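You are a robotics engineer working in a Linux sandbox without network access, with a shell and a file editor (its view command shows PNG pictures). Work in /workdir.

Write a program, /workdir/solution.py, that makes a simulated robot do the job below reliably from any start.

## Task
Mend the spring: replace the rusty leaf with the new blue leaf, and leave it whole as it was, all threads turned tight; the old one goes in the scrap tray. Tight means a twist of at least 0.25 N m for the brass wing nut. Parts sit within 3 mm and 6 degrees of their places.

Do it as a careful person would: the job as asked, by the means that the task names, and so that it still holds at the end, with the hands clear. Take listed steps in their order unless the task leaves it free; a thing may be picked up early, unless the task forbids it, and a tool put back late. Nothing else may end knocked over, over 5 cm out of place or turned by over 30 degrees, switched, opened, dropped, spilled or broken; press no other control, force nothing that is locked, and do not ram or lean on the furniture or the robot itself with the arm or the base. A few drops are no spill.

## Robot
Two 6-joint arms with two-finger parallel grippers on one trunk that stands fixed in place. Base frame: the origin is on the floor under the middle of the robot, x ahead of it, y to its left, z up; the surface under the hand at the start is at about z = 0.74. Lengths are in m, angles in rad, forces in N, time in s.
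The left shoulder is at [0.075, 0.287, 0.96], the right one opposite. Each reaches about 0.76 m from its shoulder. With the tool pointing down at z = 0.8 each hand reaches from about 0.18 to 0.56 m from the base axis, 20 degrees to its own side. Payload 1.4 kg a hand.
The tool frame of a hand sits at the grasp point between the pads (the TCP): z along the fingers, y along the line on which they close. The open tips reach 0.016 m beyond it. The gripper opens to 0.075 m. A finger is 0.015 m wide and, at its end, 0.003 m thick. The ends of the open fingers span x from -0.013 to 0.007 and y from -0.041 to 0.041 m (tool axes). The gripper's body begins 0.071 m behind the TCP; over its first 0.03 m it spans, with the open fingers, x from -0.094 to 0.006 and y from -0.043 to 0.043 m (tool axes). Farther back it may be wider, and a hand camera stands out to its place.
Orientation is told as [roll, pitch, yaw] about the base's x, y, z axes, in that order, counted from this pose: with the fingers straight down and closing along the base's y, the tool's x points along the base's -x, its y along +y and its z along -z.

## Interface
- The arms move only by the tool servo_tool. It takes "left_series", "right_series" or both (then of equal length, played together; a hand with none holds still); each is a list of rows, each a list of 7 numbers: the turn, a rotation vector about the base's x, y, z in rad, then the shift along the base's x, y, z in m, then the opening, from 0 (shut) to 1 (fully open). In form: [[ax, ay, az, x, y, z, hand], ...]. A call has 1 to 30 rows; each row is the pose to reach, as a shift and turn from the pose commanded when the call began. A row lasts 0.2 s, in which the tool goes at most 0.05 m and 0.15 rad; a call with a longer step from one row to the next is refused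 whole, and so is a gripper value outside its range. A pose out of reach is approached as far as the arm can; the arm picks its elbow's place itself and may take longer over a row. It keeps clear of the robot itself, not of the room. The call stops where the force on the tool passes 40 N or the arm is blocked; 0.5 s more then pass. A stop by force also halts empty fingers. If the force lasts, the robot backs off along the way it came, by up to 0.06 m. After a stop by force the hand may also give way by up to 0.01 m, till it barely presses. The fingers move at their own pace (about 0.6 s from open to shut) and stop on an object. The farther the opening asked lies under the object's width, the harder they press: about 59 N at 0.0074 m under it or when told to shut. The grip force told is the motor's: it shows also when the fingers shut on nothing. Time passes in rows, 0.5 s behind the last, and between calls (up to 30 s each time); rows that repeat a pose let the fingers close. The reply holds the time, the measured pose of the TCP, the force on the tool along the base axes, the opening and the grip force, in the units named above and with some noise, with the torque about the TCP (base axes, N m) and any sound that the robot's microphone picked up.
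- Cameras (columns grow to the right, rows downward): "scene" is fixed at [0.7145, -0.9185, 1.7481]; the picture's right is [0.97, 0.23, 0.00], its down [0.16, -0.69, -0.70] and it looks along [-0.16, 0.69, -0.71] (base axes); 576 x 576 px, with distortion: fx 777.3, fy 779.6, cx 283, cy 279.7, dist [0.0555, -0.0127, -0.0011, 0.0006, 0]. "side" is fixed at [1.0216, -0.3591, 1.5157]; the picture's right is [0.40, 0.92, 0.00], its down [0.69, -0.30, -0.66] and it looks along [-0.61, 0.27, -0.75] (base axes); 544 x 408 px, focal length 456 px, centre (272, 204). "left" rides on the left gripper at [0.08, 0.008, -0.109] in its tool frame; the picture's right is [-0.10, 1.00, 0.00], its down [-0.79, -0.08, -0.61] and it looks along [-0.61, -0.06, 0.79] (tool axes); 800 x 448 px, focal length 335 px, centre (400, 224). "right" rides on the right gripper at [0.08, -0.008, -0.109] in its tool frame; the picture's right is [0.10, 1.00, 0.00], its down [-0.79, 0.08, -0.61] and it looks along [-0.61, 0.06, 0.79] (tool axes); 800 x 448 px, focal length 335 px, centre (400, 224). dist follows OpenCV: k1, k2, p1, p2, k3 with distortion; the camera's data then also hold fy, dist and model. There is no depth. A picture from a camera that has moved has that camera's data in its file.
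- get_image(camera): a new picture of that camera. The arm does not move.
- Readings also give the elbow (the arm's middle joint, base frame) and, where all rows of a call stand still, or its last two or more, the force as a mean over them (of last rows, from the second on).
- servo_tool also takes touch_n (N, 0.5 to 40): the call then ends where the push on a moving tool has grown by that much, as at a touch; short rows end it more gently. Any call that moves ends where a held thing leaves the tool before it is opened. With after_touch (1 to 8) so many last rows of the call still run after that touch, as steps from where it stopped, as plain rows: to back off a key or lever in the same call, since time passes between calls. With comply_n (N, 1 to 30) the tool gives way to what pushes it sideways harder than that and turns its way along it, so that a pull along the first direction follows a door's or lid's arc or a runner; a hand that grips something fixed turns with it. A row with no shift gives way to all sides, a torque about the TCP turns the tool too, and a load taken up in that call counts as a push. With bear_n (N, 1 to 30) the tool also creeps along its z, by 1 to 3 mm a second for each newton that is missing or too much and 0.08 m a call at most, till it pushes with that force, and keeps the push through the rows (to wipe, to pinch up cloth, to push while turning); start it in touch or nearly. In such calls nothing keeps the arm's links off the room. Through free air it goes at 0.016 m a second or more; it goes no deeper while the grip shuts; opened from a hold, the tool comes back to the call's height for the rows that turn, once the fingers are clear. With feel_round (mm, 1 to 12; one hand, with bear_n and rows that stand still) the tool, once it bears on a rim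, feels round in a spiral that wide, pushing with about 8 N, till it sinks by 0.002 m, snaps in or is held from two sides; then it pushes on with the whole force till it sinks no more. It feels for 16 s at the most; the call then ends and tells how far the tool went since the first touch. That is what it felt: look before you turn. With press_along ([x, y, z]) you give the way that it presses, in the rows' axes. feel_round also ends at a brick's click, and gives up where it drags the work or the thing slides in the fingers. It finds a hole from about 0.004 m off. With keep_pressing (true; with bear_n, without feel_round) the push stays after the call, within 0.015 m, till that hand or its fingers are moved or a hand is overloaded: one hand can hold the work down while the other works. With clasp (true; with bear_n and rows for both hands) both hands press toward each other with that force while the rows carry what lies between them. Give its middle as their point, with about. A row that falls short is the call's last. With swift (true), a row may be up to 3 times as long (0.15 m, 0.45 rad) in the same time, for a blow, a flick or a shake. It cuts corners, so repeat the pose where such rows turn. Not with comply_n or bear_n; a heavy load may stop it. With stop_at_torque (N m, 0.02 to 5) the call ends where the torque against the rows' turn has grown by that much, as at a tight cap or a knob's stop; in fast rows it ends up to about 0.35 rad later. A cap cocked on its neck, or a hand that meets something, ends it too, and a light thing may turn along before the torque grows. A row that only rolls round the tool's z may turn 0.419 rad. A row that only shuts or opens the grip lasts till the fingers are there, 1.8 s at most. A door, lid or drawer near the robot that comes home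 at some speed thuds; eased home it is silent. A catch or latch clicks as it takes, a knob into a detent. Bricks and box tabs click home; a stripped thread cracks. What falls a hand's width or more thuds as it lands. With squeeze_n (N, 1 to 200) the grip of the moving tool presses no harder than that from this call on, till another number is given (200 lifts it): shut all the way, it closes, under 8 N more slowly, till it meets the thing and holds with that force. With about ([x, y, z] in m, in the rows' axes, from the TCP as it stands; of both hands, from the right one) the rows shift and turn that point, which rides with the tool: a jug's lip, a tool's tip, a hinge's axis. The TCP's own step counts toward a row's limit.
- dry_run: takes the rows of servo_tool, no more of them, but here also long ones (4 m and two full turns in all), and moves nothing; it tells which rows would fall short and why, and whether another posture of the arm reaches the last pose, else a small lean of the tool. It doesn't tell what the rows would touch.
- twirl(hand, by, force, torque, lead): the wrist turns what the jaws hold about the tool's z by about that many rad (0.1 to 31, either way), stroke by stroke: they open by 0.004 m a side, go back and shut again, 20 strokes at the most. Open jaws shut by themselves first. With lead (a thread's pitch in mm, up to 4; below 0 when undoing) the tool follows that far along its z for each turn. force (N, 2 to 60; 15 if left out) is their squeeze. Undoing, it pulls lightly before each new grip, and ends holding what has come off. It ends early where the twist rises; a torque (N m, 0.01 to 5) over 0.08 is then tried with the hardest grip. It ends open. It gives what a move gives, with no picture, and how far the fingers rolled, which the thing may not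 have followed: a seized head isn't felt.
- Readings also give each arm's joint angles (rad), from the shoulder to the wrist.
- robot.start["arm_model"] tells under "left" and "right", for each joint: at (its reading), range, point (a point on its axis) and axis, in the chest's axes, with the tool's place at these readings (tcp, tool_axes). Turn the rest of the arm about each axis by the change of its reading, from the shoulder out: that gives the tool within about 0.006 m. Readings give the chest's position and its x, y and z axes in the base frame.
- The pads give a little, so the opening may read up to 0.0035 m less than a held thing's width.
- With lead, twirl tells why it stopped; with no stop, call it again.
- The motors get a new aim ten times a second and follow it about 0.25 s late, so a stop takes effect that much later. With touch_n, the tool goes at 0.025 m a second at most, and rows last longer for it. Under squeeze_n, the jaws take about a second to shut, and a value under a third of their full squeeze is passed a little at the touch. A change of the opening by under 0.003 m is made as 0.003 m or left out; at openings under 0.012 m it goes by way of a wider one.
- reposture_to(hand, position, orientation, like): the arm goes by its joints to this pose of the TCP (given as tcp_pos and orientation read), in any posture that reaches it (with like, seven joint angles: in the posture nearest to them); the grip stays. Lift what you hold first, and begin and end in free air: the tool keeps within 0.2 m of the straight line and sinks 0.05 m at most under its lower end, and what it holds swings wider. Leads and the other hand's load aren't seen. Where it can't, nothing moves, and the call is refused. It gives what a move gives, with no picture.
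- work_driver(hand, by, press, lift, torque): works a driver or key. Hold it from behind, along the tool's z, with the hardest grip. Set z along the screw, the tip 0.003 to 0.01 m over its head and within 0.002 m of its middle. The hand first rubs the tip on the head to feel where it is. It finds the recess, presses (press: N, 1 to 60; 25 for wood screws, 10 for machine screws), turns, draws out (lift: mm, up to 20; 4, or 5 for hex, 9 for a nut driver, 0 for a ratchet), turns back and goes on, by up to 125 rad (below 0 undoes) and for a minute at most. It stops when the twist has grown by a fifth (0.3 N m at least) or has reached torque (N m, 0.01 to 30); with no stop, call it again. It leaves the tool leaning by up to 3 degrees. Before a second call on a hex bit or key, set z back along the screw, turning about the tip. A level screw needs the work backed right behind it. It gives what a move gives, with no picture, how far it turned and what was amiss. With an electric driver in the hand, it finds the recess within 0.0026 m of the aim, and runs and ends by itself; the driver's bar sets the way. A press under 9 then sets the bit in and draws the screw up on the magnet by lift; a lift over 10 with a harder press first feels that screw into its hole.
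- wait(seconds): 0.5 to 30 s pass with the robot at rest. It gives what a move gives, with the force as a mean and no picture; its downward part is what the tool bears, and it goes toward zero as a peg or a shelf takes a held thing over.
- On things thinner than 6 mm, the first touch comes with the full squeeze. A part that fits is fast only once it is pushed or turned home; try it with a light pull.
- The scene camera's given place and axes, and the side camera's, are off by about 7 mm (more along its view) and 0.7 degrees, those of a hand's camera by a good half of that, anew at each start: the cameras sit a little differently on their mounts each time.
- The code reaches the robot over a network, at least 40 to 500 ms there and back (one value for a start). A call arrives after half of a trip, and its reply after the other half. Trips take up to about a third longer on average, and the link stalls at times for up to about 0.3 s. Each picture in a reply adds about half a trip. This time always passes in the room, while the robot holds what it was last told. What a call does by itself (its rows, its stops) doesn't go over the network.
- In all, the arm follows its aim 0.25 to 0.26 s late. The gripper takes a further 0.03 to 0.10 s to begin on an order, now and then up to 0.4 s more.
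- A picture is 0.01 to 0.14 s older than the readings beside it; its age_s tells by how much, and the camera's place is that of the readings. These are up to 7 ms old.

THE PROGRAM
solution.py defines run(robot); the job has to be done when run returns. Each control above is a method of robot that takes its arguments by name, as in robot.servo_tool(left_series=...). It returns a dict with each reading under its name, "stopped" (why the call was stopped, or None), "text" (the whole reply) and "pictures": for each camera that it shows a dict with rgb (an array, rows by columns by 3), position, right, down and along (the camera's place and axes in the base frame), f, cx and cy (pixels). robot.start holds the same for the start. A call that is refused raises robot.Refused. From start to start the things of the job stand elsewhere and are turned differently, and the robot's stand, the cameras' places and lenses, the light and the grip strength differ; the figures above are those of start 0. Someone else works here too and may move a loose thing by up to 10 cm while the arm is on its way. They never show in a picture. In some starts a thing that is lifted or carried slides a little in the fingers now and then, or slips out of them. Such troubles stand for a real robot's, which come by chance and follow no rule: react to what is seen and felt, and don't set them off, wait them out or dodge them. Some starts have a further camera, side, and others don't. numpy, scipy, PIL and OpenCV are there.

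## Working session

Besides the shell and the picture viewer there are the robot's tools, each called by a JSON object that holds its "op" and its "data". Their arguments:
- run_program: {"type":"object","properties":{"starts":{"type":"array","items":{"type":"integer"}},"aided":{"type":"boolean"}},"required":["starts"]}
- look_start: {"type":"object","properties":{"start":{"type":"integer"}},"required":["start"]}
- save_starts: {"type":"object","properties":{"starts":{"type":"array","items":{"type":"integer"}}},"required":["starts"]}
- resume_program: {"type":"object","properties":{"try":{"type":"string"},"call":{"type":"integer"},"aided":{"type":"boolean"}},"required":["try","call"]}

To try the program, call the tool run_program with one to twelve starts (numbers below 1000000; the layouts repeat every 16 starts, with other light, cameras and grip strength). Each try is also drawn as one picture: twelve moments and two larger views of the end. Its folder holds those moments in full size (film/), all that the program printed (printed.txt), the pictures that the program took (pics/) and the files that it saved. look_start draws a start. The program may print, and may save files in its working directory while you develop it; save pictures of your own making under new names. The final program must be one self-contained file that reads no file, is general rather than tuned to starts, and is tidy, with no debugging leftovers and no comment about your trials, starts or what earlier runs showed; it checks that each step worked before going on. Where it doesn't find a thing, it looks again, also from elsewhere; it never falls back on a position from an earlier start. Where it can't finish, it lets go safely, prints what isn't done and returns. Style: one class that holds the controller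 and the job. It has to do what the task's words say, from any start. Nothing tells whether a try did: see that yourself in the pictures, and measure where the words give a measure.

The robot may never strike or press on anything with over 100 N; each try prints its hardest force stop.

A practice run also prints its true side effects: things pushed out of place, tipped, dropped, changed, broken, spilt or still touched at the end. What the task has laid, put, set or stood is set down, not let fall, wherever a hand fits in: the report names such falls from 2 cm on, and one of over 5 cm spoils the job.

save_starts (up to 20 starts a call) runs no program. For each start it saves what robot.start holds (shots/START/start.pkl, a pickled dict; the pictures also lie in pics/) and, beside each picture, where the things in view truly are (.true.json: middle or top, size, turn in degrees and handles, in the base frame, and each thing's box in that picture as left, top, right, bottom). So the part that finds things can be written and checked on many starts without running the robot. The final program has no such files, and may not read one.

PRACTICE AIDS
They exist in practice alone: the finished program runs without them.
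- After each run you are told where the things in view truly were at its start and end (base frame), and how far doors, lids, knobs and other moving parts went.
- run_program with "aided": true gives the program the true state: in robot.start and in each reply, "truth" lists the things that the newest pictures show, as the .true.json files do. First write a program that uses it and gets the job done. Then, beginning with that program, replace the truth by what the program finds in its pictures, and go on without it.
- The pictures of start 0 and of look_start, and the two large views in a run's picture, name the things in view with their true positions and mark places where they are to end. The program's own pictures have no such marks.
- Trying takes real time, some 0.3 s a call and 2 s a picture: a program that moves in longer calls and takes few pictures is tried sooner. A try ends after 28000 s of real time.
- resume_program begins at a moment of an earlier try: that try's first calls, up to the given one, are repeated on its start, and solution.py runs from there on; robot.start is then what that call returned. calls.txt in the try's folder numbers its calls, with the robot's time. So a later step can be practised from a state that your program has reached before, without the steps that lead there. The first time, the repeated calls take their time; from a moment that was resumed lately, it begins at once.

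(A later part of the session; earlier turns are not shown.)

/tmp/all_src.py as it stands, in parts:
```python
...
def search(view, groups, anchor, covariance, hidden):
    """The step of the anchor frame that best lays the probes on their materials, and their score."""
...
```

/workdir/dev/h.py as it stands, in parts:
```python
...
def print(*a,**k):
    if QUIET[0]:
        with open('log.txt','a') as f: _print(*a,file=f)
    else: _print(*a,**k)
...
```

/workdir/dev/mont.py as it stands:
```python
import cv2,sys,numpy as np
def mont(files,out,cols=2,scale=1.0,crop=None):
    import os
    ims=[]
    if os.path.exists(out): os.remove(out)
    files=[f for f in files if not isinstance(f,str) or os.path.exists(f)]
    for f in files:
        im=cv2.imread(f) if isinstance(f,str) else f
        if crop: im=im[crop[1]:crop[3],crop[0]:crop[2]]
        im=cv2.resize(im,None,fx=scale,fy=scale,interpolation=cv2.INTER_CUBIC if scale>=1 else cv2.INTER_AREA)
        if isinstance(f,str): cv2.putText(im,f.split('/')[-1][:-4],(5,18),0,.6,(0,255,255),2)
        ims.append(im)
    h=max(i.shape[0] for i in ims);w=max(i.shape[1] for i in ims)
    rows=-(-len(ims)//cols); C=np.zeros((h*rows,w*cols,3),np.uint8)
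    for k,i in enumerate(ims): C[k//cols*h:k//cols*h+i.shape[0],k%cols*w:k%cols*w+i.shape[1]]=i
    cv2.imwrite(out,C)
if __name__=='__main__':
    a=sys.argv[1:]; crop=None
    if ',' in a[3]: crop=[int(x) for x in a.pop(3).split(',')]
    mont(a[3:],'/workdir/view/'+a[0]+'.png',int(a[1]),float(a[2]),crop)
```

```bash
cd /workdir; cat src/c_kin.py; cat dev/k.py; cat dev/off.py; cat dev/lg.sh
```

```text
# ---------------------------------------------------------------- arms

JOINT_FRICTION = np.array([3.3, 11, 6, 5.5, 6, 5]) * 1e-3   # rad by which a joint trails its command
JOINT_STIFFNESS = np.array([80, 80, 80, 20, 10, 10]) * 1e3   # N mm per rad
LEAST_ELBOW = 0.42   # rad; a straighter arm gains no reach and is hard to steer


def reading_pose(reply, hand):
    axes = Rotation.from_euler("xyz", reply[hand + "_orientation"]).as_matrix() @ np.diag([-1, 1, -1])
    return frame(axes, np.array(reply[hand + "_tcp_pos"]) * 1000)


def read_arm(start, hand):
    """An arm's joints in the base frame, and what the controller keeps about it."""
    model = {key: np.array(value) for key, value in start["arm_model"][hand].items()}
    real = norm(model["axis"], axis=1) > 0.5
    chest = frame(Rotation.from_matrix(np.array(start["chest axes"]).T).as_matrix(),
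                  np.array(start["chest position"]) * 1000)
    axes, joints, limits = model["axis"][real] @ chest[:3, :3].T, model["at"][real], model["range"][real].T
    limits[0, 2] = LEAST_ELBOW
    return SimpleNamespace(
        real=real, zero=joints, limits=limits,
        points=carry(chest, model["point"][real] * 1000), axes=axes / norm(axes, axis=1)[:, None],
        tool=chest @ frame(Rotation.from_matrix(model["tool_axes"].T).as_matrix(), model["tcp"] * 1000),
        joints=joints, command=joints, aim=joints, lead=np.zeros(6), sag=np.zeros(6), travel=0.0, load=0.0,
        opening=FULL_OPENING, let_go=FULL_OPENING, held=None, grasped=None, parked=False)


def forward(arm, joints):
    """The tool's pose as the motors tell it, and its Jacobian."""
    pose, points, axes = np.eye(4), [], []
    for point, axis, angle in zip(arm.points, arm.axes, joints - arm.zero):
        points.append(carry(pose, point))
        axes.append(pose[:3, :3] @ axis)
        swing = rotation(axis * angle)
        pose = pose @ frame(swing, point - swing @ point)
    pose, points, axes = pose @ arm.tool, np.array(points), np.array(axes)
    return pose, np.vstack([np.cross(axes, pose[:3, 3] - points).T, axes.T])


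def inverse(arm, goal, joints, slack=0.0):
    """The joint angles that come nearest to the goal, within this slack of their limits."""
    weights, low, high = np.array([1, 1, 1, 300, 300, 300]), arm.limits[0] - slack, arm.limits[1] + slack
    for _ in range(40):
        pose, jacobian = forward(arm, joints)
        error, jacobian = weights * gap(pose, goal), weights[:, None] * jacobian
        for _ in range(3):
            step = np.linalg.solve(jacobian.T @ jacobian + 40 * np.eye(6), jacobian.T @ error)
            jacobian = jacobian * np.where(step < 0, joints > low, joints < high)
        moved = np.clip(joints + step * 0.3 / max(0.3, np.abs(step).max()), low, high)
        if np.abs(moved - joints).max() < 2e-5:
            break
        joints = moved
    return joints


def in_short_steps(arm, commands):
    """The commands after the first, with more between those that lie too far apart for one row."""
    poses, filled = [forward(arm, joints)[0] for joints in commands], []
    for i in range(1, len(commands)):
        step = gap(poses[i - 1], poses[i])
        pieces = int(max(norm(step[:3]) / 44, norm(step[3:]) / 0.14)) + 1
        filled += list(np.linspace(commands[i - 1], commands[i], pieces + 1)[1:])
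    return filled


def friction_lead(lead, change):
    """By how much the commands must lead the joints after this change; a reversal first takes up the slack."""
    sense, way = np.sign(change), np.abs(change)
    lead = lead + sense * np.maximum(0.8 * JOINT_FRICTION - sense * lead, 0) * (1 - np.exp(-way / 0.0015))
    return lead + (sense * JOINT_FRICTION - lead) * (1 - np.exp(-way / 0.03))


def strain(arm, poses, daring=0.0):
    """How near each tool pose in the base frame is to the arm's limits; infinite within a margin that daring uses up."""
    wrist = poses[:, :3, :3] @ (-44, 0, -166) + poses[:, :3, 3] - (*arm.points[0, :2], arm.points[1, 2])
    outward = wrist * (1, 1, 0) / norm(wrist[:, :2], axis=1)[:, None]
    sideways = np.cross((0, 0, 1), outward)
    hinge = np.cross(sideways, poses[:, :3, 2])
    hinge /= norm(hinge, axis=1)[:, None]
    pointing = np.cross(hinge, sideways)
    span = wrist - 74 * pointing - 20 * outward
    length = norm(span, axis=1)
    forearm = np.arcsin(span[:, 2] / length) - np.arccos(np.clip((length - 6200 / length) / 504, -1, 1))
    bend = np.degrees(forearm - np.arctan2(pointing[:, 2], (pointing * outward).sum(1)))
    roll = np.degrees(np.arccos(np.clip((hinge * poses[:, :3, 0]).sum(1), -1, 1)))
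    cost = (np.maximum(length - 400, 0) / 60) ** 2 + (np.maximum(roll - 90, 0) / 15) ** 2
    able = (170 < length) & (length < 503 + 8 * daring) & (roll < 111 + 4 * daring) & (bend < 98 + 2 * daring)
    return np.where(able, cost, np.inf)


def error_basis(pose, jacobian):
    """How a step of the stand, of each joint and of the tool on its wrist moves the tool."""
    stand = np.eye(6)
    stand[:3, 3:] = np.cross(np.eye(3), pose[:3, 3]).T
    return np.hstack([stand, jacobian, np.kron(np.eye(2), pose[:3, :3])])


def error_variances(node, others):
    """How much of each term of error_basis a posture shares with the others."""
    same_arm = np.array([other.hand == node.hand for other in others])[:, None]
    same_load = np.array([other.load == node.load for other in others])[:, None]
    apart = norm(np.array([other.joints for other in others]) - node.joints, axis=1)[:, None]
    since = np.abs(np.array([other.travel for other in others]) - node.travel)[:, None]
    alike, recent = np.exp(-0.5 * (apart / 0.8) ** 2), np.exp(-since / 1.0)
    joints = np.radians([1.5, 1, 1, 2, 2, 2]) ** 2 + np.radians([0.2, 0.3, 0.3, 0.5, 0.5, 0.5]) ** 2 * alike
    joints = joints + np.radians([0.02, 0.15, 0.15, 0.2, 0.1, 0.1]) ** 2 * same_load
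    tool = np.diag(spread(2.5, 0.7)) + np.diag(spread(1.5, 0.3)) * alike + np.diag(spread(0.4, 0.15)) * recent
    stand = np.tile(np.diag(spread((25, 25, 8), (0.5, 0.5, 3))), (len(others), 1))
    return np.hstack([stand, joints * same_arm, tool * same_arm])


# ---------------------------------------------------------------- room

CELL = 4.0
AXES = (*[np.arange(-520, 521, CELL, np.float32)] * 2, np.arange(0, 300, CELL, np.float32))
AMPLE = 24.0
TRUNK = trunk_solid()


def stamp(field, shape, pose):
    """Enter a body in a field, which holds each cell's distance from the nearest thing."""
    normals = shape.normals @ pose[:3, :3].T
    planes = np.c_[normals, shape.offsets + normals @ pose[:3, 3]].astype(np.float32)
    for piece, corners in enumerate(shape.hulls):
        corners = carry(pose, corners)
        spans = tuple(slice(*np.searchsorted(axis, (along.min() - AMPLE, along.max() + AMPLE)))
                      for axis, along in zip(AXES, corners.T))
        x, y, z = np.ix_(*(axis[span] for axis, span in zip(AXES, spans)))
        distance = reduce(np.maximum, (a * x + b * y + (c * z - d) for a, b, c, d in planes[shape.piece == piece]))
        field[spans] = np.minimum(field[spans], distance)


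def overhead(field):
    """The field for things that come down or go up: each cell counts what lies above it too."""
    return np.minimum.accumulate(field[..., ::-1], 2)[..., ::-1].copy()


def clearance(field, poses, points):
    """For each pose, the least value that the field has at the points carried by it."""
    least = [np.zeros(0)]
    for first in range(0, len(poses), 2000):
        some = poses[first:first + 2000]
        places = some[:, :3, :3] @ points.T + some[:, :3, 3:] - [[axis[0]] for axis in AXES]
        least.append(ndimage.map_coordinates(field, places.transpose(1, 0, 2) / CELL, order=1, mode="nearest").min(1))
    return np.concatenate(least)


def crowding(room, least, enough):
    return np.where(room > least, 6 * (np.maximum(enough - room, 0) / (enough - least)) ** 2, np.inf)


def flood(start, costs):
    """The cheapest sum of costs from the start to each cell of a grid, by steps between neighbours."""
    while True:
        sums = np.minimum(start, ndimage.minimum_filter(start, 3, mode="nearest") + costs)
        if (sums == start).all():
            return sums
        start = sums


def trace_back(sums, cell):
    """The cells on the cheapest way from the start of a flood to this cell."""
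    way, padded = [np.array(cell)], np.pad(sums, 1, constant_values=np.inf)
    while sums[tuple(way[0])] > 0:
        around = padded[tuple(slice(i, i + 3) for i in way[0])]
        way.insert(0, way[0] + np.unravel_index(around.argmin(), around.shape) - 1)
    return np.array(way)
"""full flow with logs and a checkpoint after each step; resumes from /workdir/dev/from.txt if robot.start is not a true start"""
from h import *
from h import _print
import traceback
class K(Dev):
    first=0
    def steps(s):
        def wrap(k,title,step):
            def go():
                print('=== step',k,title);step();s.checkpoint(str(k+1));_print('%d:#%d'%(k,s.robot.n),end=' ');s.dump()
            return title,go
        return [wrap(k,*e) for k,e in enumerate(super().steps())][s.first:s.last]
    def recover(s):
        super().recover();s.checkpoint('r%d'%s.robot.n)
    drops=None
    def play(s,hand,commands,**o):
        """dev: lets go on purpose now and then, to practise the recovery"""
        arm=s.arms[hand]
        if s.drops is None:
            a=open('/workdir/dev/drop.txt').read().split();s.chance,s.drops,s.which=float(a[0]),int(a[1]),a[2:]
            s.rng=np.random.default_rng(int(abs(s.base[0,3])*1e4)%100000+s.robot.n+int(time.time()))
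        if arm.held and s.upright(arm.held) and s.drops and len(commands)>3 and (not s.which or any(w in arm.held for w in s.which)) and not o:
            P=[s.tool(hand,j)@s.parts[arm.held].pose for j in commands]
            if norm(P[-1][:3,3]-s.place_of(arm.held)[:3,3])>28 and max(p[2,3] for p in P)>32 and s.rng.random()<s.chance:
                ok=[i for i in range(1,min(len(P),14)) if P[i][2,3]>28 and not(s.parts[arm.held].fitted and 'pin' in arm.held and P[i][1,3]>-95)]
                if ok:
                    r=s.rng.choice(ok);s.drops-=1
                    stop=super().play(hand,commands[:r+1])
                    if stop: return stop
                    print('  #%d DROP'%s.robot.n,arm.held,fmt(s.place_of(arm.held)));_print('[#%d DROP %s at %s]'%(s.robot.n,arm.held,s.place_of(arm.held)[:3,3].round()),end=' ')
                    arm.opening=s.parts[arm.held].width+7;super().play(hand,commands[r:r+3]);arm.aim=arm.joints
                    return 'dropped'
        return super().play(hand,commands,**o)
    def attempt(s,action):
        def go():
            try: action()
            except Exception as e:
                print('!! #%d'%s.robot.n,traceback.format_exc());_print('[#%d %s]'%(s.robot.n,str(e)[:90]),end=' ');raise
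        return super().attempt(go)
def run(robot):
    t=time.time()
    if robot.start['time']>1:
        L=[l.split() for l in open('/workdir/dev/from.txt') if l.strip()]
        def miss(l):
            r=pickle.load(open(l[0],'rb'))[1]['reply'];return sum(norm(np.subtract(r[h+'_tcp_pos'],robot.start[h+'_tcp_pos'])) for h in HANDS)+1e-4*abs(r['time']-robot.start['time'])
        path,first,*last=min(L,key=miss)
        s=K.restore(robot,path);s.drops=None;s.first=int(first);s.last=int(last[0]) if last else 99
    else: s=K(Spy(robot));s.last=99
    try: s.mend()
    finally: s.dump();_print('t=%.0f real=%.0f'%(s.reply['time'],time.time()-t))
from h import *
QUIET[0]=False
class NoRobot:
    start={}
def load(L,name='survey'):
    n=96+L if L>=4 else 112+L
    f=glob.glob('/workdir/runs/0[12]?_start%d/cp_%s.pkl'%(n,name))[0]
    s=Dev.restore(NoRobot(),f);fresh=SpringMender(type('R',(),{'start':pickle.load(open('/workdir/shots/%d/start.pkl'%L,'rb'))}))
    for k,p in fresh.parts.items(): p.pose=s.parts[k].pose
    s.parts=fresh.parts
    for k,v in fresh.__dict__.items(): s.__dict__.setdefault(k,v)
    return s
def px(p): return np.c_[(p[:,0]+520)*.5,(380-p[:,1])*.5]
def plan(s,extra=()):
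    t=s.table();f=s.obstacles()
    im=np.zeros(t.shape+(3,),np.uint8)+60;im[t]=(170,200,220);im[f[:,:,25]<1]=(120,120,120)
    im=cv2.resize(im.transpose(1,0,2)[::-1],None,fx=2,fy=2,interpolation=cv2.INTER_NEAREST)[70:70+370].copy()
    col={'stand':(0,120,0),'rusty leaf':(0,80,180),'short leaf':(0,0,0),'blue leaf':(255,60,0),'nut':(0,180,220),'left pin':(0,0,255),'right pin':(0,0,255),'tray':(255,255,255)}
    for n,p in s.parts.items():
        for P,th in((p.pose,-1),(p.spot,1)):
            if P is not None: cv2.drawContours(im,[cv2.convexHull(px(carry(P,p.shape.corners)).astype(np.int32))],0,col[n],th)
    for pts,c in extra: cv2.drawContours(im,[cv2.convexHull(px(pts).astype(np.int32))],0,c,1)
    return im
def stored(f):
    v,b,name,cov=pickle.load(open(f,'rb'));v=SimpleNamespace(**v);v.maps=material_maps(v.rgb,getattr(v,'wood',np.float32([.11,-.2,4.9])));v.shade=np.sqrt(v.rgb.astype(np.float32)+4)*16;del v.tag
    return v,b,name,cov
# lg.sh RUN FROM TO : log between two calls, compact
awk -v a=$2 -v b=$3 '/^  #/{n=substr($1,2)+0} /^    fit [0-9]/{n=substr($2,1,3)+0; if(length($2)>9&&substr($2,4,1)!="_")n=substr($2,1,4)+0} n>=a&&n<=b' /workdir/runs/$1/log.txt | grep "^  #\|^    fit\|^    meas\|^Trouble\|^===\|^  plan" | sed 's/^ *//;s/_left//;s/  */ /g;s/score /s/;s/agree /a/;s/ [0-9.]*s$//;s/ t[0-9]* / /;s/ M \[[^]]*\]//;s/\([0-9]\)\.\([] ]\)/\1\2/g;s/ | [-0-9. ]*\] F/] F/' | cut -c1-${4:-130}
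```

```bash
cd /workdir; sh dev/lg.sh 044_start413 193 225 170; cat dev/h.py | head -120
```

```text
fit 193 stand n 440 s0.85 a0.74 [3.6 1.8 0.7 | 0.42 -1.18 -0.39]
fit 193 nut n 154 s0.93 a0.79 [-0.0 -3.6 -0.0 | -0.04 0.15 0.52]
meas nut 0.74 (-15.6 -171.5 -0.0 | -0.0 0.2 -14.6) 
=== step 5 take off the short leaf
#194 l -> (-4 0 127) off [2.0 1.1 2.8] F [ 2 -0 1] w 53.5 
fit 195 stand n 301 s0.88 a0.78 [0.1 0.7 0.2 | -0.53 -0.47 0.47]
fit 195 short leaf n 240 s0.97 a0.89 [0.3 0.1 -0.0 | -0.25 0.17 0.13]
meas short leaf 0.87 (0.3 0.1 92.0 | -0.2 0.2 0.1) 
#196 l -> (-4 0 103) off [-0.4 0.1 -0.4] F [ 1 -0 1] w 53.5 
#197 open left 0 -> 34.8 f 59
#198 l -> (-5 0 137) off [0.2 -0.2 -20.5] F [ 2 1 -12] w 34.8 
#199 l -> (-5 0 137) off [-0.3 0.2 -13.0] F [ 4 -0 -12] w 34.8 
#200 l -> (-5 0 137) off [-0.2 -0.1 -9.2] F [ 4 1 -12] w 34.8 
#201 l -> (-33 95 46) off [0.4 4.6 10.9] F [-2 0 1] w 34.8 
fit 202 stand n 619 s0.55 a0.12 [-0.8 0.3 7.3 | 0.07 0.21 1.59]
fit 202 short leaf n 255 s0.93 a0.82 [-1.0 0.0 0.9 | 1.38 3.93 0.19]
meas short leaf 0.76 (-28.3 100.6 48.1 | 2.4 3.3 15.9) in hand (-0.0 0.0 9.4 | -178.5 -28.8 179.7)
#203 l -> (-32 95 51) off [-0.5 6.9 5.5] F [ 4 3 -1] w 34.8 
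#204 l -> (-33 95 50) off [0.0 6.3 4.6] F [0 3 1] w 34.8 
#205 l -> (-32 95 49) off [0.1 5.4 4.6] F [-1 3 2] w 34.8 
#206 l -> (-32 95 47) off [0.1 5.6 3.8] F [-2 4 1] w 34.8 
#207 l -> (-33 95 45) off [0.7 5.1 3.5] F [-1 3 3] w 34.8 
Trouble: the short leaf doesn't come down
#209 l -> (-32 100 64) off [-5.4 -1.5 -6.4] F [-1 -0 -6] w 34.8 
#210 l -> (-32 95 49) off [1.1 -0.8 5.0] F [-1 -0 -1] w 34.8 
#211 l -> (-32 95 48) off [1.0 1.8 4.4] F [-2 -1 1] w 34.8 
#212 l -> (-33 95 47) off [1.8 2.2 4.9] F [-2 -1 0] w 34.8 
#213 l -> (-32 95 46) off [1.4 3.7 3.9] F [-1 1 2] w 34.8 
#214 l -> (-32 95 44) off [1.4 4.0 5.7] F [-1 2 3] w 34.8 
#215 l -> (-33 95 43) off [2.5 4.5 4.8] F [-5 -1 3] w 34.8 
Trouble: the short leaf doesn't come down
#217 l -> (-30 100 63) off [-4.8 -1.6 -7.1] F [-1 -0 -6] w 34.8 
#218 l -> (-32 95 49) off [2.2 -0.1 3.9] F [-0 1 -2] w 34.8 
#219 l -> (-32 95 47) off [1.8 2.0 4.8] F [-4 -2 0] w 34.8 
#220 l -> (-33 95 46) off [2.7 2.9 4.7] F [-2 1 0] w 34.8 
#221 l -> (-32 95 45) off [3.0 3.1 4.9] F [-3 0 1] w 34.8 
#222 l -> (-32 95 44) off [3.6 4.4 5.3] F [1 2 2] w 34.8 
#223 l -> (-33 95 43) off [4.0 4.5 5.5] F [-1 2 3] w 34.8 
Trouble: the short leaf doesn't come down
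#224 l -> (-29 100 40) off [1.4 3.0 6.4] F [-3 -0 0] w 34.8 
#225 l -> (-29 100 39) off [2.6 4.6 6.3] F [-0 1 2] w 34.8 
"""dev harness: loads src, logs fits and moves"""
import sys,pickle,json,time,os,glob
sys.path.insert(0,'/workdir/dev')
SRC=''.join(open(f).read() for f in sorted(glob.glob('/workdir/src/*.py')))
open('/tmp/all_src.py','w').write(SRC)
exec(compile(SRC,'/tmp/all_src.py','exec'))
np.set_printoptions(precision=2,suppress=True,linewidth=200)
def fmt(P):
    return '(%.1f %.1f %.1f | %s)'%(*P[:3,3],' '.join('%.1f'%a for a in Rotation.from_matrix(P[:3,:3]).as_euler('xyz',True)))
def fg(g): return '[%.1f %.1f %.1f | %.2f %.2f %.2f]'%(*g[:3],*np.degrees(g[3:]))
_print=print;QUIET=[True]
def print(*a,**k):
    if QUIET[0]:
        with open('log.txt','a') as f: _print(*a,file=f)
    else: _print(*a,**k)
FITS=[];_fit=fit
def fit(view,bodies,names,anchor,cov,riders=()):
    t=time.time();r=_fit(view,bodies,names,anchor,cov,riders);
    print('    fit',getattr(view,'tag',''),names[0],'n',len(r.points),'score %.2f agree %.2f'%(r.score,r.agreement),fg(r.step),'%.1fs'%(time.time()-t))
    if hasattr(view,'tag'):
        if not hasattr(view,'ov'): view.ov=cv2.resize((255*(view.rgb[:,:,::-1]/255.)**.8).astype(np.uint8),None,fx=2,fy=2,interpolation=cv2.INTER_CUBIC)
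        for q in project(view,r.points): cv2.circle(view.ov,tuple(int(v*16) for v in (q+.5)*2-.5),14,(0,255,255) if 'stand' in names else (255,0,255),-1,cv2.LINE_AA,4)
        cv2.imwrite('ov_%s.jpg'%view.tag,view.ov,[1,88])
    return r
_rp=read_picture;TAG=[None]
def read_picture(p,*a):
    v=_rp(p,*a)
    if TAG[0]: v.tag=TAG[0];TAG[0]=None
    return v
class Spy:
    def __init__(s,r,n=0): s._r=r;s.start=r.start;s.Refused=getattr(r,'Refused',Exception);s.n=n;s.log=[]
    def __getattr__(s,name):
        f=getattr(s._r,name)
        def g(**k):
            s.n+=1;r=f(**k);s.log.append((s.n,name,k,{a:b for a,b in r.items() if a not in('pictures','arm_model')}));s.last=r;return r
        return g
class Dev(SpringMender):
    verbose=True
    def look(s,camera,picture=None):
        TAG[0]='%03d_%s'%(s.robot.n+(picture is None),camera);return super().look(camera,picture)
    def truth(s):
        T=s.robot.last.get('truth',[]) if hasattr(s.robot,'last') else []
        return T
    def learn(s,node,true_pose,cov):
        if not hasattr(s,'allsight'): s.allsight=[]
        s.allsight.append(node);node.call=s.robot.n;super().learn(node,true_pose,cov)
    def measure(s,view,name,cov,*a):
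        if QUIET[0] and hasattr(view,'tag'): pickle.dump(({k:v for k,v in vars(view).items() if k not in('maps','shade','ov')},s.bodies(view),name,cov),open('m_%s_%s.pkl'%(view.tag,name.replace(' ','')),'wb'))
        r=super().measure(view,name,cov,*a);print('    meas',name,'%.2f'%r,fmt(s.place_of(name)),('in hand '+fmt(s.parts[name].pose)) if any(a.held==name for a in s.arms.values()) else '');return r
    def drive(s,hand,*goals,**k):
        r=super().drive(hand,*goals,**k)
        if s.verbose or r: print('  #%d t%.0f %s -> (%.0f %.0f %.0f) off'%(s.robot.n,s.reply['time'],hand[0],*goals[-1][:3,3]),fg(gap(goals[-1],s.tool(hand))),'F',(s.base[:3,:3]@s.reply[hand+'_force']).round(0),'M',(s.base[:3,:3]@s.reply[hand+'_moment']).round(2),'w %.1f'%s.arms[hand].width,r or '','SHORT' if s.fell_short() else '')
        return r
    def set_opening(s,hand,o):
        super().set_opening(hand,o);w=s.arms[hand].width;print('  #%d open %s %.0f -> %.1f f %.0f'%(s.robot.n,hand,o,w,s.reply[hand+'_grasp_force']));return w
    def checkpoint(s,name):
        print('== checkpoint',name,'call',s.robot.n)
        pickle.dump((s.robot.n,{k:v for k,v in s.__dict__.items() if k!='robot'}),open('cp_%s.pkl'%name,'wb'))
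    @classmethod
    def restore(cls,robot,path):
        n,d=pickle.load(open(path,'rb'));s=cls.__new__(cls);s.__dict__.update(d);s.robot=Spy(robot,n)
        fresh=SpringMender(type('R',(),{'start':pickle.load(open('/workdir/shots/0/start.pkl','rb'))}))
        for k,p in fresh.parts.items():
            for a in ('pose','fitted','spot','last_seen','floor'): setattr(p,a,getattr(s.parts[k],a,getattr(p,a)))
            if np.ndim(p.last_seen)<2: p.last_seen=shift(*p.last_seen)
            if 'leaf' in k: vars(p).update(min(p.lies,key=lambda l:norm(l['rest']-s.parts[k].rest)))
            if k=='nut' and hasattr(s,'strokes'):
                p.grips[:]=s.parts[k].lies[0]['grips'] if hasattr(s.parts[k],'lies') else s.parts[k].grips;p.fitters=[s.strokes.hand]
                if hasattr(s.parts[k],'lies'): vars(p).update(min(p.lies,key=lambda l:norm(l['rest']-s.parts[k].rest)))
        s.parts=fresh.parts
        for k,v in fresh.__dict__.items(): s.__dict__.setdefault(k,v)
        if not s.woods:
            for f in glob.glob(os.path.dirname(path)+'/pics/000_*.png'):
                p=json.load(open(f[:-4]+'.json'));p['rgb']=cv2.imread(f)[:,:,::-1];s.woods[f.split('_')[-1][:-4]]=read_picture(p).wood
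        for h in HANDS:
            s.arms[h].limits=fresh.arms[h].limits*0+s.arms[h].limits;s.arms[h].limits[0,2]=LEAST_ELBOW
            for k,v in vars(fresh.arms[h]).items(): vars(s.arms[h]).setdefault(k,v)
        return s
    def dump(s): pickle.dump((s.robot.log,getattr(s,'allsight',[]),s.base,s.arms),open('log.pkl','wb'))
```

```bash
cd /workdir; python3 - <<'P'
import glob,re
for f in sorted(glob.glob('runs/0[34]*/log.txt')):
    L=open(f).read().split('\n')
    for step in ('step 5 ','step 6 '):
        idx=[i for i,l in enumerate(L) if l.startswith('=== '+step)]
        if not idx: continue
        i=idx[0]
        j=next((k for k in range(i,min(i+80,len(L))) if re.search(r'open \w+ 0 ->',L[k])),None)
        if j is None: continue
        def s(l):
            m=re.search(r'-> \((.*?)\) off \[(.*?) \|(.*?)\] F \[(.*?)\]',l)
            return '%s o[%s] F[%s]'%(m[1],m[2],re.sub(r'[ .]+',' ',m[4]).strip()) if m else '-'
        print(f[5:17],step[5],s(L[j-1]),'|',L[j].split('->')[1],'|',s(L[j+1]),'|',s(L[j+2]))
P
```

```text
032_start208 5 -4 0 103 o[0.2 0.3 0.2] F[-1 0 2] |  34.7 f 59 | -4 -0 138 o[-2.2 -0.2 -2.6] F[-0 0 -5] | -33 96 47 o[-0.4 0.6 0.4] F[0 1 -1]
032_start208 6 -5 0 96 o[0.5 0.3 -0.4] F[-2 -0 1] |  34.7 f 59 | -5 1 130 o[-0.7 -0.0 -1.9] F[0 0 -8] | -46 -180 52 o[1.3 -3.2 3.7] F[-0 0 -3]
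032_start209 5 0 -0 102 o[-1.1 -0.6 -0.8] F[0 -1 -2] |  34.8 f 53 | -1 -0 136 o[-0.6 -0.2 -0.9] F[0 -0 -6] | -71 108 46 o[1.0 1.0 0.9] F[0 0 -2]
032_start209 6 -10 0 96 o[-0.1 0.2 0.2] F[-1 1 2] |  34.7 f 52 | -10 1 131 o[-4.5 -4.0 -2.9] F[-0 -1 -8] | 248 -137 77 o[-7.6 -2.2 -0.8] F[-3 -0 -4]
032_start213 5 0 0 103 o[1.1 -0.2 0.7] F[1 -0 1] |  34.7 f 56 | 1 0 138 o[-0.2 1.0 -1.1] F[1 -0 -6] | 0 132 47 o[1.1 -0.1 2.6] F[0 -0 -2]
032_start213 6 -5 0 96 o[-0.0 -0.4 0.1] F[-1 -0 1] |  34.7 f 56 | -5 1 132 o[-3.5 -0.9 -1.7] F[0 -1 -8] | 130 -115 78 o[-1.9 1.0 3.5] F[-1 0 -3]
032_start214 5 -4 0 104 o[1.1 -0.3 1.0] F[-2 -0 2] |  34.8 f 57 | -2 0 139 o[-1.7 -0.1 -2.7] F[0 -0 -6] | -170 141 47 o[1.0 0.1 2.6] F[-0 0 -2]
032_start214 6 -5 0 96 o[0.4 0.4 0.9] F[2 1 -1] |  34.8 f 57 | -4 0 132 o[-2.7 -0.1 -3.3] F[1 0 -8] | -32 -107 54 o[-2.8 -0.2 1.3] F[-0 0 -4]
033_start210 5 3 0 102 o[0.1 1.0 0.5] F[-0 -0 2] |  35.0 f 58 | 3 1 137 o[1.1 0.6 -1.8] F[-0 -0 -5] | 2 -180 47 o[2.5 0.2 -0.3] F[1 -0 -2]
033_start210 6 -8 0 96 o[0.1 -0.5 -0.4] F[-1 -1 2] |  34.6 f 58 | -8 0 131 o[-4.3 -2.1 -2.7] F[1 -0 -8] | 250 -134 76 o[-6.3 0.1 1.3] F[-2 0 -4]
033_start211 5 0 -0 103 o[-0.5 -0.7 0.4] F[0 -0 2] |  34.7 f 58 | -0 0 138 o[-2.0 -1.4 -2.7] F[-0 -1 -5] | -43 -96 47 o[2.5 -3.9 -0.0] F[-2 -1 -3]
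033_start211 6 -9 0 95 o[0.7 -1.1 0.4] F[1 -0 1] |  34.7 f 58 | -8 -1 131 o[-3.7 -5.2 -2.3] F[2 4 -8] | 248 -137 77 o[-2.5 -5.4 2.7] F[-1 -0 -4]
033_start215 5 0 0 103 o[0.0 1.0 0.2] F[-1 -2 2] |  34.8 f 56 | 1 1 138 o[-0.2 -0.4 -1.8] F[-0 -1 -5] | -56 96 47 o[0.9 1.2 1.3] F[3 2 -3]
033_start215 6 -9 0 95 o[-0.8 0.3 0.4] F[0 -1 2] |  34.8 f 56 | -9 1 131 o[-4.2 -2.3 -1.9] F[2 1 -8] | 248 -133 76 o[-3.6 -0.6 1.8] F[3 -0 -4]
033_start217 5 -5 0 104 o[-0.4 -0.6 -0.9] F[0 0 2] |  34.7 f 51 | -6 -1 138 o[-3.8 -1.9 -4.2] F[-1 1 -6] | 22 94 46 o[-1.6 -0.7 1.8] F[2 1 -2]
033_start217 6 -3 0 96 o[0.4 0.7 -0.8] F[2 0 -0] |  34.7 f 51 | -3 1 130 o[-2.7 -1.0 -3.1] F[-0 -0 -9] | -44 -216 53 o[0.6 -0.3 1.9] F[-5 0 -3]
033_start219 5 3 -0 102 o[0.0 0.1 -0.5] F[1 -1 1] |  34.8 f 59 | 4 0 136 o[1.0 0.5 -2.4] F[-0 -0 -5] | -109 -122 45 o[1.4 -0.7 -1.6] F[1 0 -1]
033_start219 6 -1 0 95 o[-0.1 -0.6 0.3] F[0 -1 2] |  34.8 f 60 | -1 -0 130 o[-1.5 -1.1 -1.8] F[-0 -0 -6] | 126 -109 77 o[-0.2 -0.6 1.4] F[-1 -0 -5]
033_start220 5 0 0 102 o[-0.0 0.3 -0.3] F[3 1 -1] |  34.7 f 59 | 0 0 138 o[0.1 -0.2 -2.0] F[1 0 -5] | -57 108 47 o[0.8 -0.0 2.5] F[-1 -0 -2]
033_start220 6 -9 0 95 o[-0.5 0.4 0.1] F[1 -1 2] |  34.7 f 60 | -10 1 130 o[-3.4 -3.0 -3.1] F[0 -0 -8] | 247 -135 76 o[-6.6 -2.8 -0.2] F[-5 -0 -4]
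033_start223 5 -3 0 103 o[-0.9 0.2 -0.1] F[0 0 1] |  34.9 f 50 | -4 1 138 o[-4.2 -0.2 -5.1] F[-1 0 -6] | -249 139 47 o[7.2 4.3 5.8] F[-0 -0 1]
033_start223 6 -5 0 96 o[0.6 -1.2 -0.5] F[2 1 0] |  34.9 f 50 | -4 -0 131 o[-4.4 -0.2 -3.5] F[0 -0 -8] | -31 -146 53 o[-3.3 -0.1 0.3] F[0 -0 -4]
040_start304 5 -4 -0 103 o[0.4 -0.3 0.3] F[-1 -0 -2] |  34.7 f 59 | -2 1 139 o[-1.4 0.1 -2.7] F[1 -0 -6] | -16 96 48 o[-0.9 -0.0 2.9] F[0 -1 -2]
040_start304 6 -5 0 96 o[0.8 0.2 1.0] F[-4 -1 -0] |  34.7 f 59 | -4 -0 132 o[-0.9 -0.2 -1.0] F[8 1 -7] | -46 -180 55 o[2.0 -1.1 6.0] F[-0 0 -3]
040_start307 5 -1 0 103 o[0.2 0.6 0.5] F[0 -0 1] |  35.0 f 58 | -1 0 138 o[-2.2 -1.8 -3.8] F[-0 -1 -7] | -42 -96 47 o[-0.3 -0.8 -0.1] F[-0 -1 -2]
040_start307 6 -9 0 95 o[0.7 -0.9 -0.3] F[0 0 -0] |  34.6 f 58 | - | -9 0 130 o[9.6 8.7 20.6] F[1 0 -2]
040_start308 5 3 0 102 o[0.2 1.2 0.8] F[1 0 1] |  34.9 f 55 | 3 0 137 o[1.0 0.5 -1.6] F[1 1 -4] | 2 -109 47 o[0.2 -1.7 -0.4] F[1 0 -1]
040_start308 6 -9 0 95 o[-1.6 0.0 -0.6] F[-1 -0 2] |  34.7 f 55 | -10 0 130 o[-3.3 -3.3 -0.9] F[2 2 -8] | 243 -135 76 o[-6.0 -1.9 0.9] F[-2 1 -3]
040_start309 5 0 0 102 o[-0.6 -0.4 0.2] F[-1 -1 1] |  34.6 f 56 | -0 0 138 o[-1.3 1.4 -2.5] F[1 -1 -5] | -29 132 47 o[0.9 0.3 2.0] F[0 1 -2]
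040_start309 6 -5 0 96 o[0.8 -0.1 -0.3] F[0 1 2] |  35.0 f 56 | -4 -0 130 o[-3.7 -0.0 -1.2] F[0 0 -8] | 130 -113 76 o[-3.7 -0.9 3.4] F[-4 0 -3]
040_start310 5 -5 -0 104 o[-0.5 0.1 0.9] F[0 -0 2] |  34.7 f 57 | -5 -0 139 o[-2.2 -0.4 -3.7] F[0 1 -5] | -201 96 47 o[-1.0 -0.8 1.5] F[0 -1 -2]
040_start310 6 -5 0 97 o[0.6 -0.4 0.5] F[0 -0 1] |  34.7 f 56 | -6 -1 129 o[0.3 -0.4 -4.5] F[0 1 -8] | -32 -129 51 o[-3.6 -0.9 0.0] F[-2 -1 -4]
040_start311 5 0 0 103 o[0.8 -0.1 -0.2] F[1 1 2] |  34.7 f 56 | - | 0 -1 136 o[4.7 2.8 8.6] F[1 -0 -1]
040_start311 6 -9 0 95 o[-0.5 0.3 0.2] F[0 -0 1] |  34.7 f 56 | -10 1 129 o[-4.5 -2.4 -2.3] F[1 -1 -8] | 247 -135 76 o[-5.6 -2.1 -1.5] F[-7 -0 -4]
040_start312 5 2 0 102 o[2.0 0.1 0.1] F[-0 -0 1] |  34.7 f 59 | 4 0 137 o[1.1 1.0 -1.3] F[-1 -0 -6] | -38 -96 46 o[2.0 -2.0 1.0] F[1 1 -1]
040_start312 6 -9 0 95 o[-0.4 -0.7 -0.3] F[1 1 2] |  34.7 f 60 | - | -10 -0 128 o[13.9 6.9 2.4] F[1 -0 -2]
040_start317 5 -5 0 104 o[0.3 0.1 -0.7] F[2 1 0] |  34.8 f 59 | -5 -1 138 o[-2.5 -0.2 -2.8] F[0 1 -4] | -32 95 47 o[-2.0 -0.1 1.8] F[-3 -0 -2]
040_start317 6 -6 0 96 o[0.2 0.8 -0.4] F[-0 -0 2] |  34.8 f 58 | -6 1 129 o[-2.7 -0.3 -3.8] F[1 1 -7] | -32 -216 52 o[-3.7 -0.5 1.7] F[-0 1 -4]
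040_start318 5 -2 0 103 o[0.0 -0.4 0.0] F[-4 -1 1] |  34.7 f 50 | -2 -0 139 o[-2.0 -0.4 -2.3] F[1 -0 -5] | -
040_start318 6 -3 0 96 o[0.7 -0.1 0.7] F[1 1 2] |  34.7 f 50 | -2 -1 131 o[-3.4 -0.6 -3.0] F[-0 -0 -8] | 26 -216 54 o[-1.4 -1.7 2.4] F[1 0 -4]
041_start307 5 -0 -0 103 o[0.2 0.3 0.7] F[-1 -0 0] |  34.6 f 58 | 0 -0 138 o[-1.6 -1.1 -2.1] F[-0 -0 -5] | -196 108 47 o[0.7 1.3 1.7] F[0 0 -1]
042_start314 5 -6 0 103 o[-0.0 -0.5 0.3] F[-1 0 2] |  34.7 f 54 | -6 -1 137 o[-4.5 -1.9 -6.3] F[0 1 -6] | -34 96 46 o[-2.5 -0.5 1.3] F[0 0 -1]
044_start405 5 -3 0 103 o[-0.5 0.3 -0.5] F[1 -1 2] |  34.8 f 56 | -4 0 137 o[-2.8 -0.8 -2.2] F[-0 0 -6] | 37 144 46 o[-0.7 0.1 2.1] F[-4 -5 -1]
044_start405 6 -4 0 96 o[-0.5 0.0 -1.1] F[-0 0 0] |  34.8 f 56 | -5 0 129 o[-4.6 -0.9 -2.3] F[0 -0 -7] | 127 -116 76 o[-2.3 0.5 3.3] F[-1 0 -4]
044_start406 5 -4 0 104 o[-0.1 0.0 0.2] F[0 -0 2] |  34.7 f 57 | -4 0 139 o[-2.9 0.0 -3.5] F[0 0 -6] | -200 109 48 o[-1.7 0.3 1.1] F[-1 -0 -2]
044_start406 6 -5 0 96 o[-0.1 -0.3 1.1] F[0 0 1] |  34.7 f 57 | -4 0 131 o[-0.1 0.8 -3.3] F[0 0 -8] | -32 -130 54 o[-5.2 -0.9 2.4] F[0 -0 -4]
044_start410 5 -6 0 104 o[0.6 0.0 0.5] F[-0 0 2] |  34.7 f 54 | -6 0 138 o[-5.2 -2.8 -6.0] F[-1 1 -6] | -47 96 47 o[-1.8 0.6 1.1] F[-1 -0 -2]
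044_start410 6 -5 0 97 o[-0.6 -0.1 -1.1] F[0 -0 -1] |  34.7 f 54 | -6 -0 130 o[-5.8 -2.4 -3.2] F[-1 -0 -8] | -47 -216 53 o[-1.8 -2.5 3.3] F[-3 1 -4]
044_start411 5 3 0 102 o[-0.7 -0.4 -0.0] F[1 -0 1] |  34.7 f 59 | 2 -0 137 o[0.6 0.2 -1.9] F[1 0 -6] | -349 -11 46 o[-1.3 -1.9 1.9] F[-0 -1 -2]
044_start411 6 -0 0 95 o[1.5 0.1 -0.0] F[-0 0 1] |  34.7 f 59 | 2 -0 129 o[-0.4 -0.1 -2.2] F[0 1 -8] | 128 -107 77 o[0.3 -0.8 1.7] F[0 -0 -5]
044_start412 5 0 0 103 o[0.6 -1.1 0.0] F[1 1 2] |  34.9 f 59 | 0 -1 136 o[-0.8 -0.0 -3.4] F[0 -1 -6] | -56 108 45 o[0.8 -0.3 0.5] F[-2 -2 -1]
044_start412 6 -9 0 95 o[-0.2 -0.4 -0.0] F[-0 0 1] |  34.6 f 59 | -9 -1 130 o[-3.2 -2.6 -3.0] F[-1 1 -8] | 247 -137 76 o[-6.8 -2.5 -0.9] F[-6 0 -4]
044_start413 5 -4 0 103 o[-0.4 0.1 -0.4] F[1 -0 1] |  34.8 f 59 | -5 0 137 o[0.2 -0.2 -20.5] F[2 1 -12] | -5 0 137 o[-0.3 0.2 -13.0] F[4 -0 -12]
044_start414 5 -2 0 104 o[0.8 0.8 0.6] F[-0 -0 1] |  34.8 f 50 | -2 0 139 o[-1.3 -0.6 -1.2] F[4 1 -5] | -44 96 47 o[-1.4 2.2 1.7] F[-3 -3 -2]
044_start414 6 -2 0 95 o[-0.1 -1.5 0.5] F[0 -0 3] |  34.8 f 49 | -2 0 130 o[-2.5 0.3 -3.5] F[-0 -0 -8] | -45 -179 53 o[-1.9 -0.3 3.2] F[1 1 -3]
044_start415 5 -4 -0 103 o[0.5 -0.2 0.5] F[-1 -0 1] |  34.8 f 50 | -3 -1 138 o[-2.5 -0.3 -3.9] F[-0 0 -5] | -250 141 47 o[8.0 4.1 5.9] F[1 -1 -0]
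044_start415 6 -4 -0 95 o[0.5 -0.5 0.3] F[-2 0 -1] |  34.8 f 50 | -1 -0 131 o[-3.2 -0.8 -3.5] F[0 -0 -8] | -72 -156 55 o[0.9 -1.2 1.9] F[1 0 -4]
```

```bash
cd /workdir; python3 dev/mont.py a 2 0.5 runs/044_start413/ov_195_left.jpg runs/044_start413/ov_202_left.jpg
```

```text
(no output)
```

View /workdir/view/a.png

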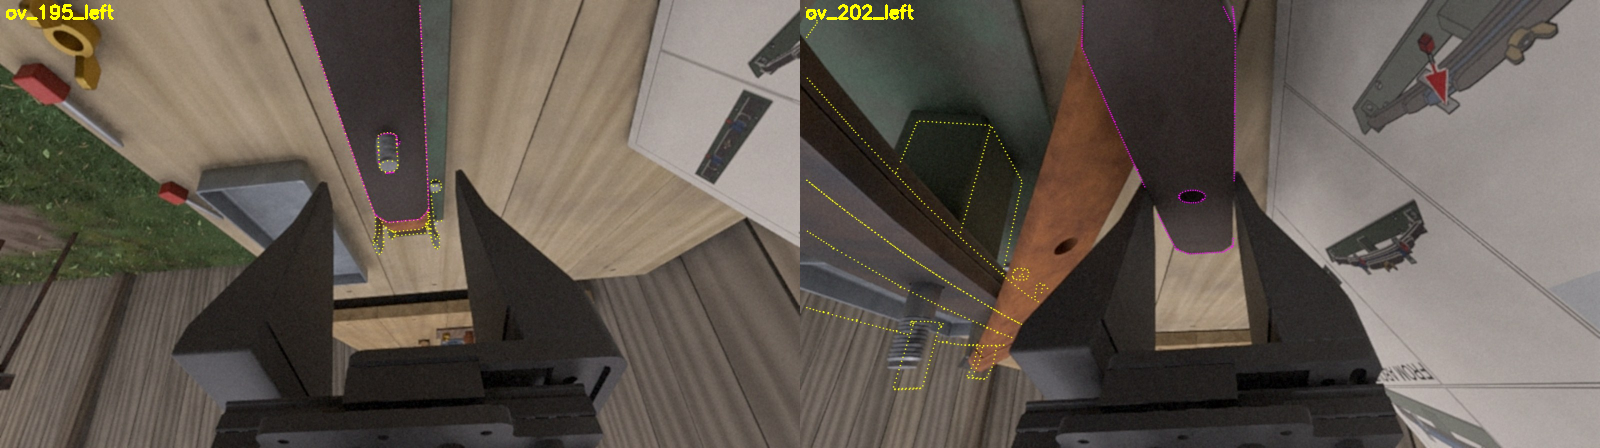

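```bash
cd /workdir; sh dev/lg.sh 044_start410 36 50 150; echo ...; sh dev/lg.sh 044_start410 74 84 150; echo ...; sh dev/lg.sh 044_start410 308 324 150
```

```text
#36 r -> (-194 -105 40) off [1.9 -1.2 7.3] F [ 1 -1 2] w 45.0 SHORT
#37 r -> (-194 -105 20) off [1.8 -1.3 27.3] F [ 1 -2 1] w 45.0 SHORT
#38 r -> (-194 -105 20) off [1.8 -1.3 27.2] F [ 0 -1 1] w 45.0 SHORT
#39 r -> (-194 -105 20) off [1.8 -1.3 27.2] F [ 0 -1 2] w 45.0 SHORT
#40 r -> (-194 -105 20) off [1.8 -1.3 27.2] F [ 1 -1 1] w 45.0 SHORT
#41 r -> (-194 -105 20) off [1.8 -1.5 27.1] F [ 0 -1 0] w 45.0 SHORT
#42 r -> (-194 -105 20) off [1.8 -1.5 27.1] F [ 1 -1 1] w 45.0 SHORT
#43 r -> (-194 -105 20) off [1.8 -1.5 27.0] F [ 1 -2 1] w 45.0 SHORT
#44 r -> (-194 -105 20) off [1.8 -1.5 27.0] F [ 0 -1 1] w 45.0 SHORT
#45 r -> (-194 -105 20) off [1.8 -1.5 27.0] F [ 0 -1 -0] w 45.0 SHORT
#46 r -> (-194 -105 20) off [1.7 -1.5 26.9] F [ 1 -1 0] w 45.0 SHORT
Trouble: something is in the right hand's way
#48 r -> (-192 -106 82) off [0.8 0.8 -1.9] F [ 1 -0 -2] w 45.0 
=== step 1 make room
#49 r -> (-194 -105 90) off [0.4 0.7 -1.4] F [-0 3 -1] w 45.0 
fit 050_right stand n 313 s0.90 a0.68 [-0.2 0.0 0.5 | 0.30 0.08 0.04]
fit 050_right blue leaf n 255 s0.98 a0.94 [-0.1 0.1 0.3 | -0.06 -0.05 0.15]
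meas blue leaf 0.92 (-195.8 -105.1 17.7 | -0.1 -0.0 7.0) 
...
#74 r -> (-194 -105 20) off [-1.7 -0.7 27.5] F [ 1 -0 1] w 45.0 SHORT
#75 r -> (-194 -105 20) off [-1.9 -0.7 27.4] F [ 1 -0 2] w 45.0 SHORT
#76 r -> (-194 -105 20) off [-1.9 -0.7 27.4] F [-1 -0 1] w 45.0 SHORT
#77 r -> (-194 -105 20) off [-1.9 -0.7 27.4] F [ 0 -1 1] w 45.0 SHORT
#78 r -> (-194 -105 20) off [-1.9 -0.7 27.3] F [-0 -1 1] w 45.0 SHORT
#79 r -> (-194 -105 20) off [-1.8 -0.7 27.3] F [-0 -1 1] w 45.0 SHORT
#80 r -> (-194 -105 20) off [-1.8 -0.7 27.2] F [-1 -1 1] w 45.0 SHORT
#81 r -> (-194 -105 20) off [-1.8 -0.7 27.2] F [ 1 -1 1] w 45.0 SHORT
Trouble: something is in the right hand's way
#83 r -> (-196 -105 82) off [-0.3 0.2 -1.0] F [ 0 0 -2] w 45.0 
=== step 1 make room
#84 r -> (-194 -105 94) off [-1.7 0.0 -2.4] F [-0 1 -0] w 45.0 
...
#308 l -> (-46 -217 33) off [0.4 0.1 1.5] F [-5 0 -3] w 34.7 
#309 l -> (-49 -216 33) off [3.2 -1.9 1.7] F [ 4 -1 -4] w 34.7 
#310 l -> (-47 -216 28) off [2.5 -0.2 5.8] F [-3 1 4] w 34.7 
#311 open left 53 -> 52.6 f 0
#312 l -> (-45 -216 66) off [2.4 -0.4 -0.8] F [ 1 0 -2] w 52.6 
fit 313 stand n 457 s0.82 a0.77 [2.5 5.1 -1.8 | 0.54 -0.08 -0.90]
fit 313 rusty leaf n 244 s0.94 a0.79 [2.6 -4.0 1.0 | -0.09 -0.18 0.63]
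meas rusty leaf 0.74 (-36.7 -220.2 18.4 | -0.1 -0.2 0.5) 
#314 l -> (-380 79 260) off [-0.9 2.6 0.7] F [ 0 -1 -3] w 52.6 
#315 r -> (-34 -220 96) off [-1.7 1.6 1.1] F [-0 0 2] w 53.0 
fit 316_right stand n 355 s0.83 a0.67 [-1.9 -0.6 -0.4 | 0.15 -0.08 0.30]
fit 316_right rusty leaf n 237 s0.95 a0.94 [-2.0 3.8 0.1 | -0.06 -0.02 -0.56]
meas rusty leaf 0.89 (-38.8 -216.4 17.5 | -0.1 -0.0 -0.1) 
#317 r -> (-36 -216 49) off [-0.7 1.8 0.5] F [1 1 2] w 53.0 
fit 318_right stand n 314 s0.84 a0.70 [0.0 -1.8 1.3 | -0.31 0.13 -0.29]
fit 318_right rusty leaf n 278 s0.91 a0.49 [-6.2 10.1 -0.2 | 0.01 0.51 0.09]
meas rusty leaf 0.45 (-44.9 -206.3 17.2 | 0.0 0.5 0.0) 
fit 318_right rusty leaf n 286 s0.91 a0.60 [-5.4 10.0 1.7 | 0.05 2.82 0.20]
meas rusty leaf 0.55 (-44.2 -206.4 19.1 | 0.1 2.8 0.1) 
fit 318_right rusty leaf n 303 s0.95 a0.47 [-6.8 9.5 7.6 | -4.57 8.09 1.39]
meas rusty leaf 0.00 (-38.8 -216.4 17.5 | -0.1 -0.0 -0.1) 
fit 318_right rusty leaf n 301 s0.95 a0.48 [-7.6 9.5 6.9 | -4.57 8.01 1.39]
meas rusty leaf 0.00 (-38.8 -216.4 17.5 | -0.1 -0.0 -0.1) 
fit 318_right rusty leaf n 296 s0.97 a0.64 [-13.0 0.0 0.3 | -0.04 0.36 -0.01]
meas rusty leaf 0.61 (-97.4 -206.6 17.7 | -0.0 0.4 -0.0) 
fit 318_right rusty leaf n 342 s0.90 a0.42 [-6.0 1.1 0.3 | -0.09 0.10 -0.60]
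meas rusty leaf 0.00 (-97.5 -206.6 0.0 | 180.0 0.0 0.0) 
fit 318_right rusty leaf n 329 s0.94 a0.40 [-6.3 2.1 6.7 | -0.70 2.13 -1.08]
meas rusty leaf 0.00 (-97.5 -206.6 0.0 | 180.0 0.0 0.0) 
fit 318_right rusty leaf n 352 s0.94 a0.38 [-6.2 2.6 6.8 | -5.73 2.54 -0.79]
meas rusty leaf 0.00 (-97.5 -206.6 0.0 | 180.0 0.0 0.0) 
fit 318_right rusty leaf n 340 s0.94 a0.40 [-6.6 1.9 7.2 | -1.66 2.08 -0.88]
meas rusty leaf 0.00 (-97.5 -206.6 0.0 | 180.0 0.0 0.0) 
Trouble: no hand can get at the rusty leaf
#320 r -> (-37 -214 84) off [1.2 0.9 0.4] F [ 0 0 -2] w 53.0 
=== step 6 put the rusty leaf in the tray
#321 r -> (-97 -207 190) off [-0.1 1.3 -0.3] F [ 2 -3 -2] w 60.0 
fit 322_right stand n 452 s0.87 a0.82 [-0.8 -0.8 -0.0 | -0.40 0.16 0.19]
fit 322_right rusty leaf n 145 s0.51 a0.28 [0.4 -0.0 0.1 | 0.18 -0.44 5.94]
meas rusty leaf 0.00 (0.0 0.0 84.0 | 0.0 0.0 -0.0) 
fit 322_right rusty leaf n 92 s0.56 a0.52 [-0.3 0.2 28.9 | 5.60 4.22 -1.07]
meas rusty leaf 0.00 (0.0 0.0 84.0 | 0.0 0.0 -0.0) 
fit 322_right rusty leaf n 81 s0.59 a0.40 [-3.7 8.5 27.5 | -1.93 7.74 8.74]
meas rusty leaf 0.00 (0.0 0.0 84.0 | 0.0 0.0 -0.0) 
fit 322_right rusty leaf n 311 s0.98 a0.83 [-0.7 -0.1 0.3 | 0.03 -0.17 -0.17]
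meas rusty leaf 0.82 (-105.0 -206.7 17.7 | 0.0 -0.2 -0.2) 
fit 322_right rusty leaf n 322 s0.91 a0.39 [-1.6 -2.8 -0.0 | 0.08 0.01 0.72]
meas rusty leaf 0.00 (-104.4 -206.6 0.0 | 180.0 0.0 0.0) 
fit 322_right rusty leaf n 408 s0.91 a0.67 [-1.9 -4.7 4.3 | 10.60 -1.24 0.01]
meas rusty leaf 0.61 (-106.3 -201.8 -4.3 | -169.4 1.2 0.1) 
fit 322_right rusty leaf n 409 s0.91 a0.72 [-2.1 -6.9 7.1 | 22.51 1.85 0.16]
meas rusty leaf 0.66 (-106.5 -199.6 -7.1 | -157.5 -1.8 -0.5) 
fit 322_right rusty leaf n 409 s0.95 a0.70 [-0.1 0.2 3.0 | 2.23 0.29 -0.01]
meas rusty leaf 0.67 (-106.5 -198.7 -10.0 | -155.2 -2.0 -0.6) 
#323 r -> (-134 -207 89) off [-0.7 1.9 1.0] F [-1 1 2] w 45.0 
fit 324_right stand n 702 s0.85 a0.65 [0.7 0.5 -1.2 | 0.90 0.71 -0.21]
fit 324_right rusty leaf n 303 s0.96 a0.88 [0.5 -1.1 0.3 | 0.01 0.05 -0.17]
meas rusty leaf 0.85 (-104.6 -207.8 17.7 | 0.0 0.1 -0.3) 
```

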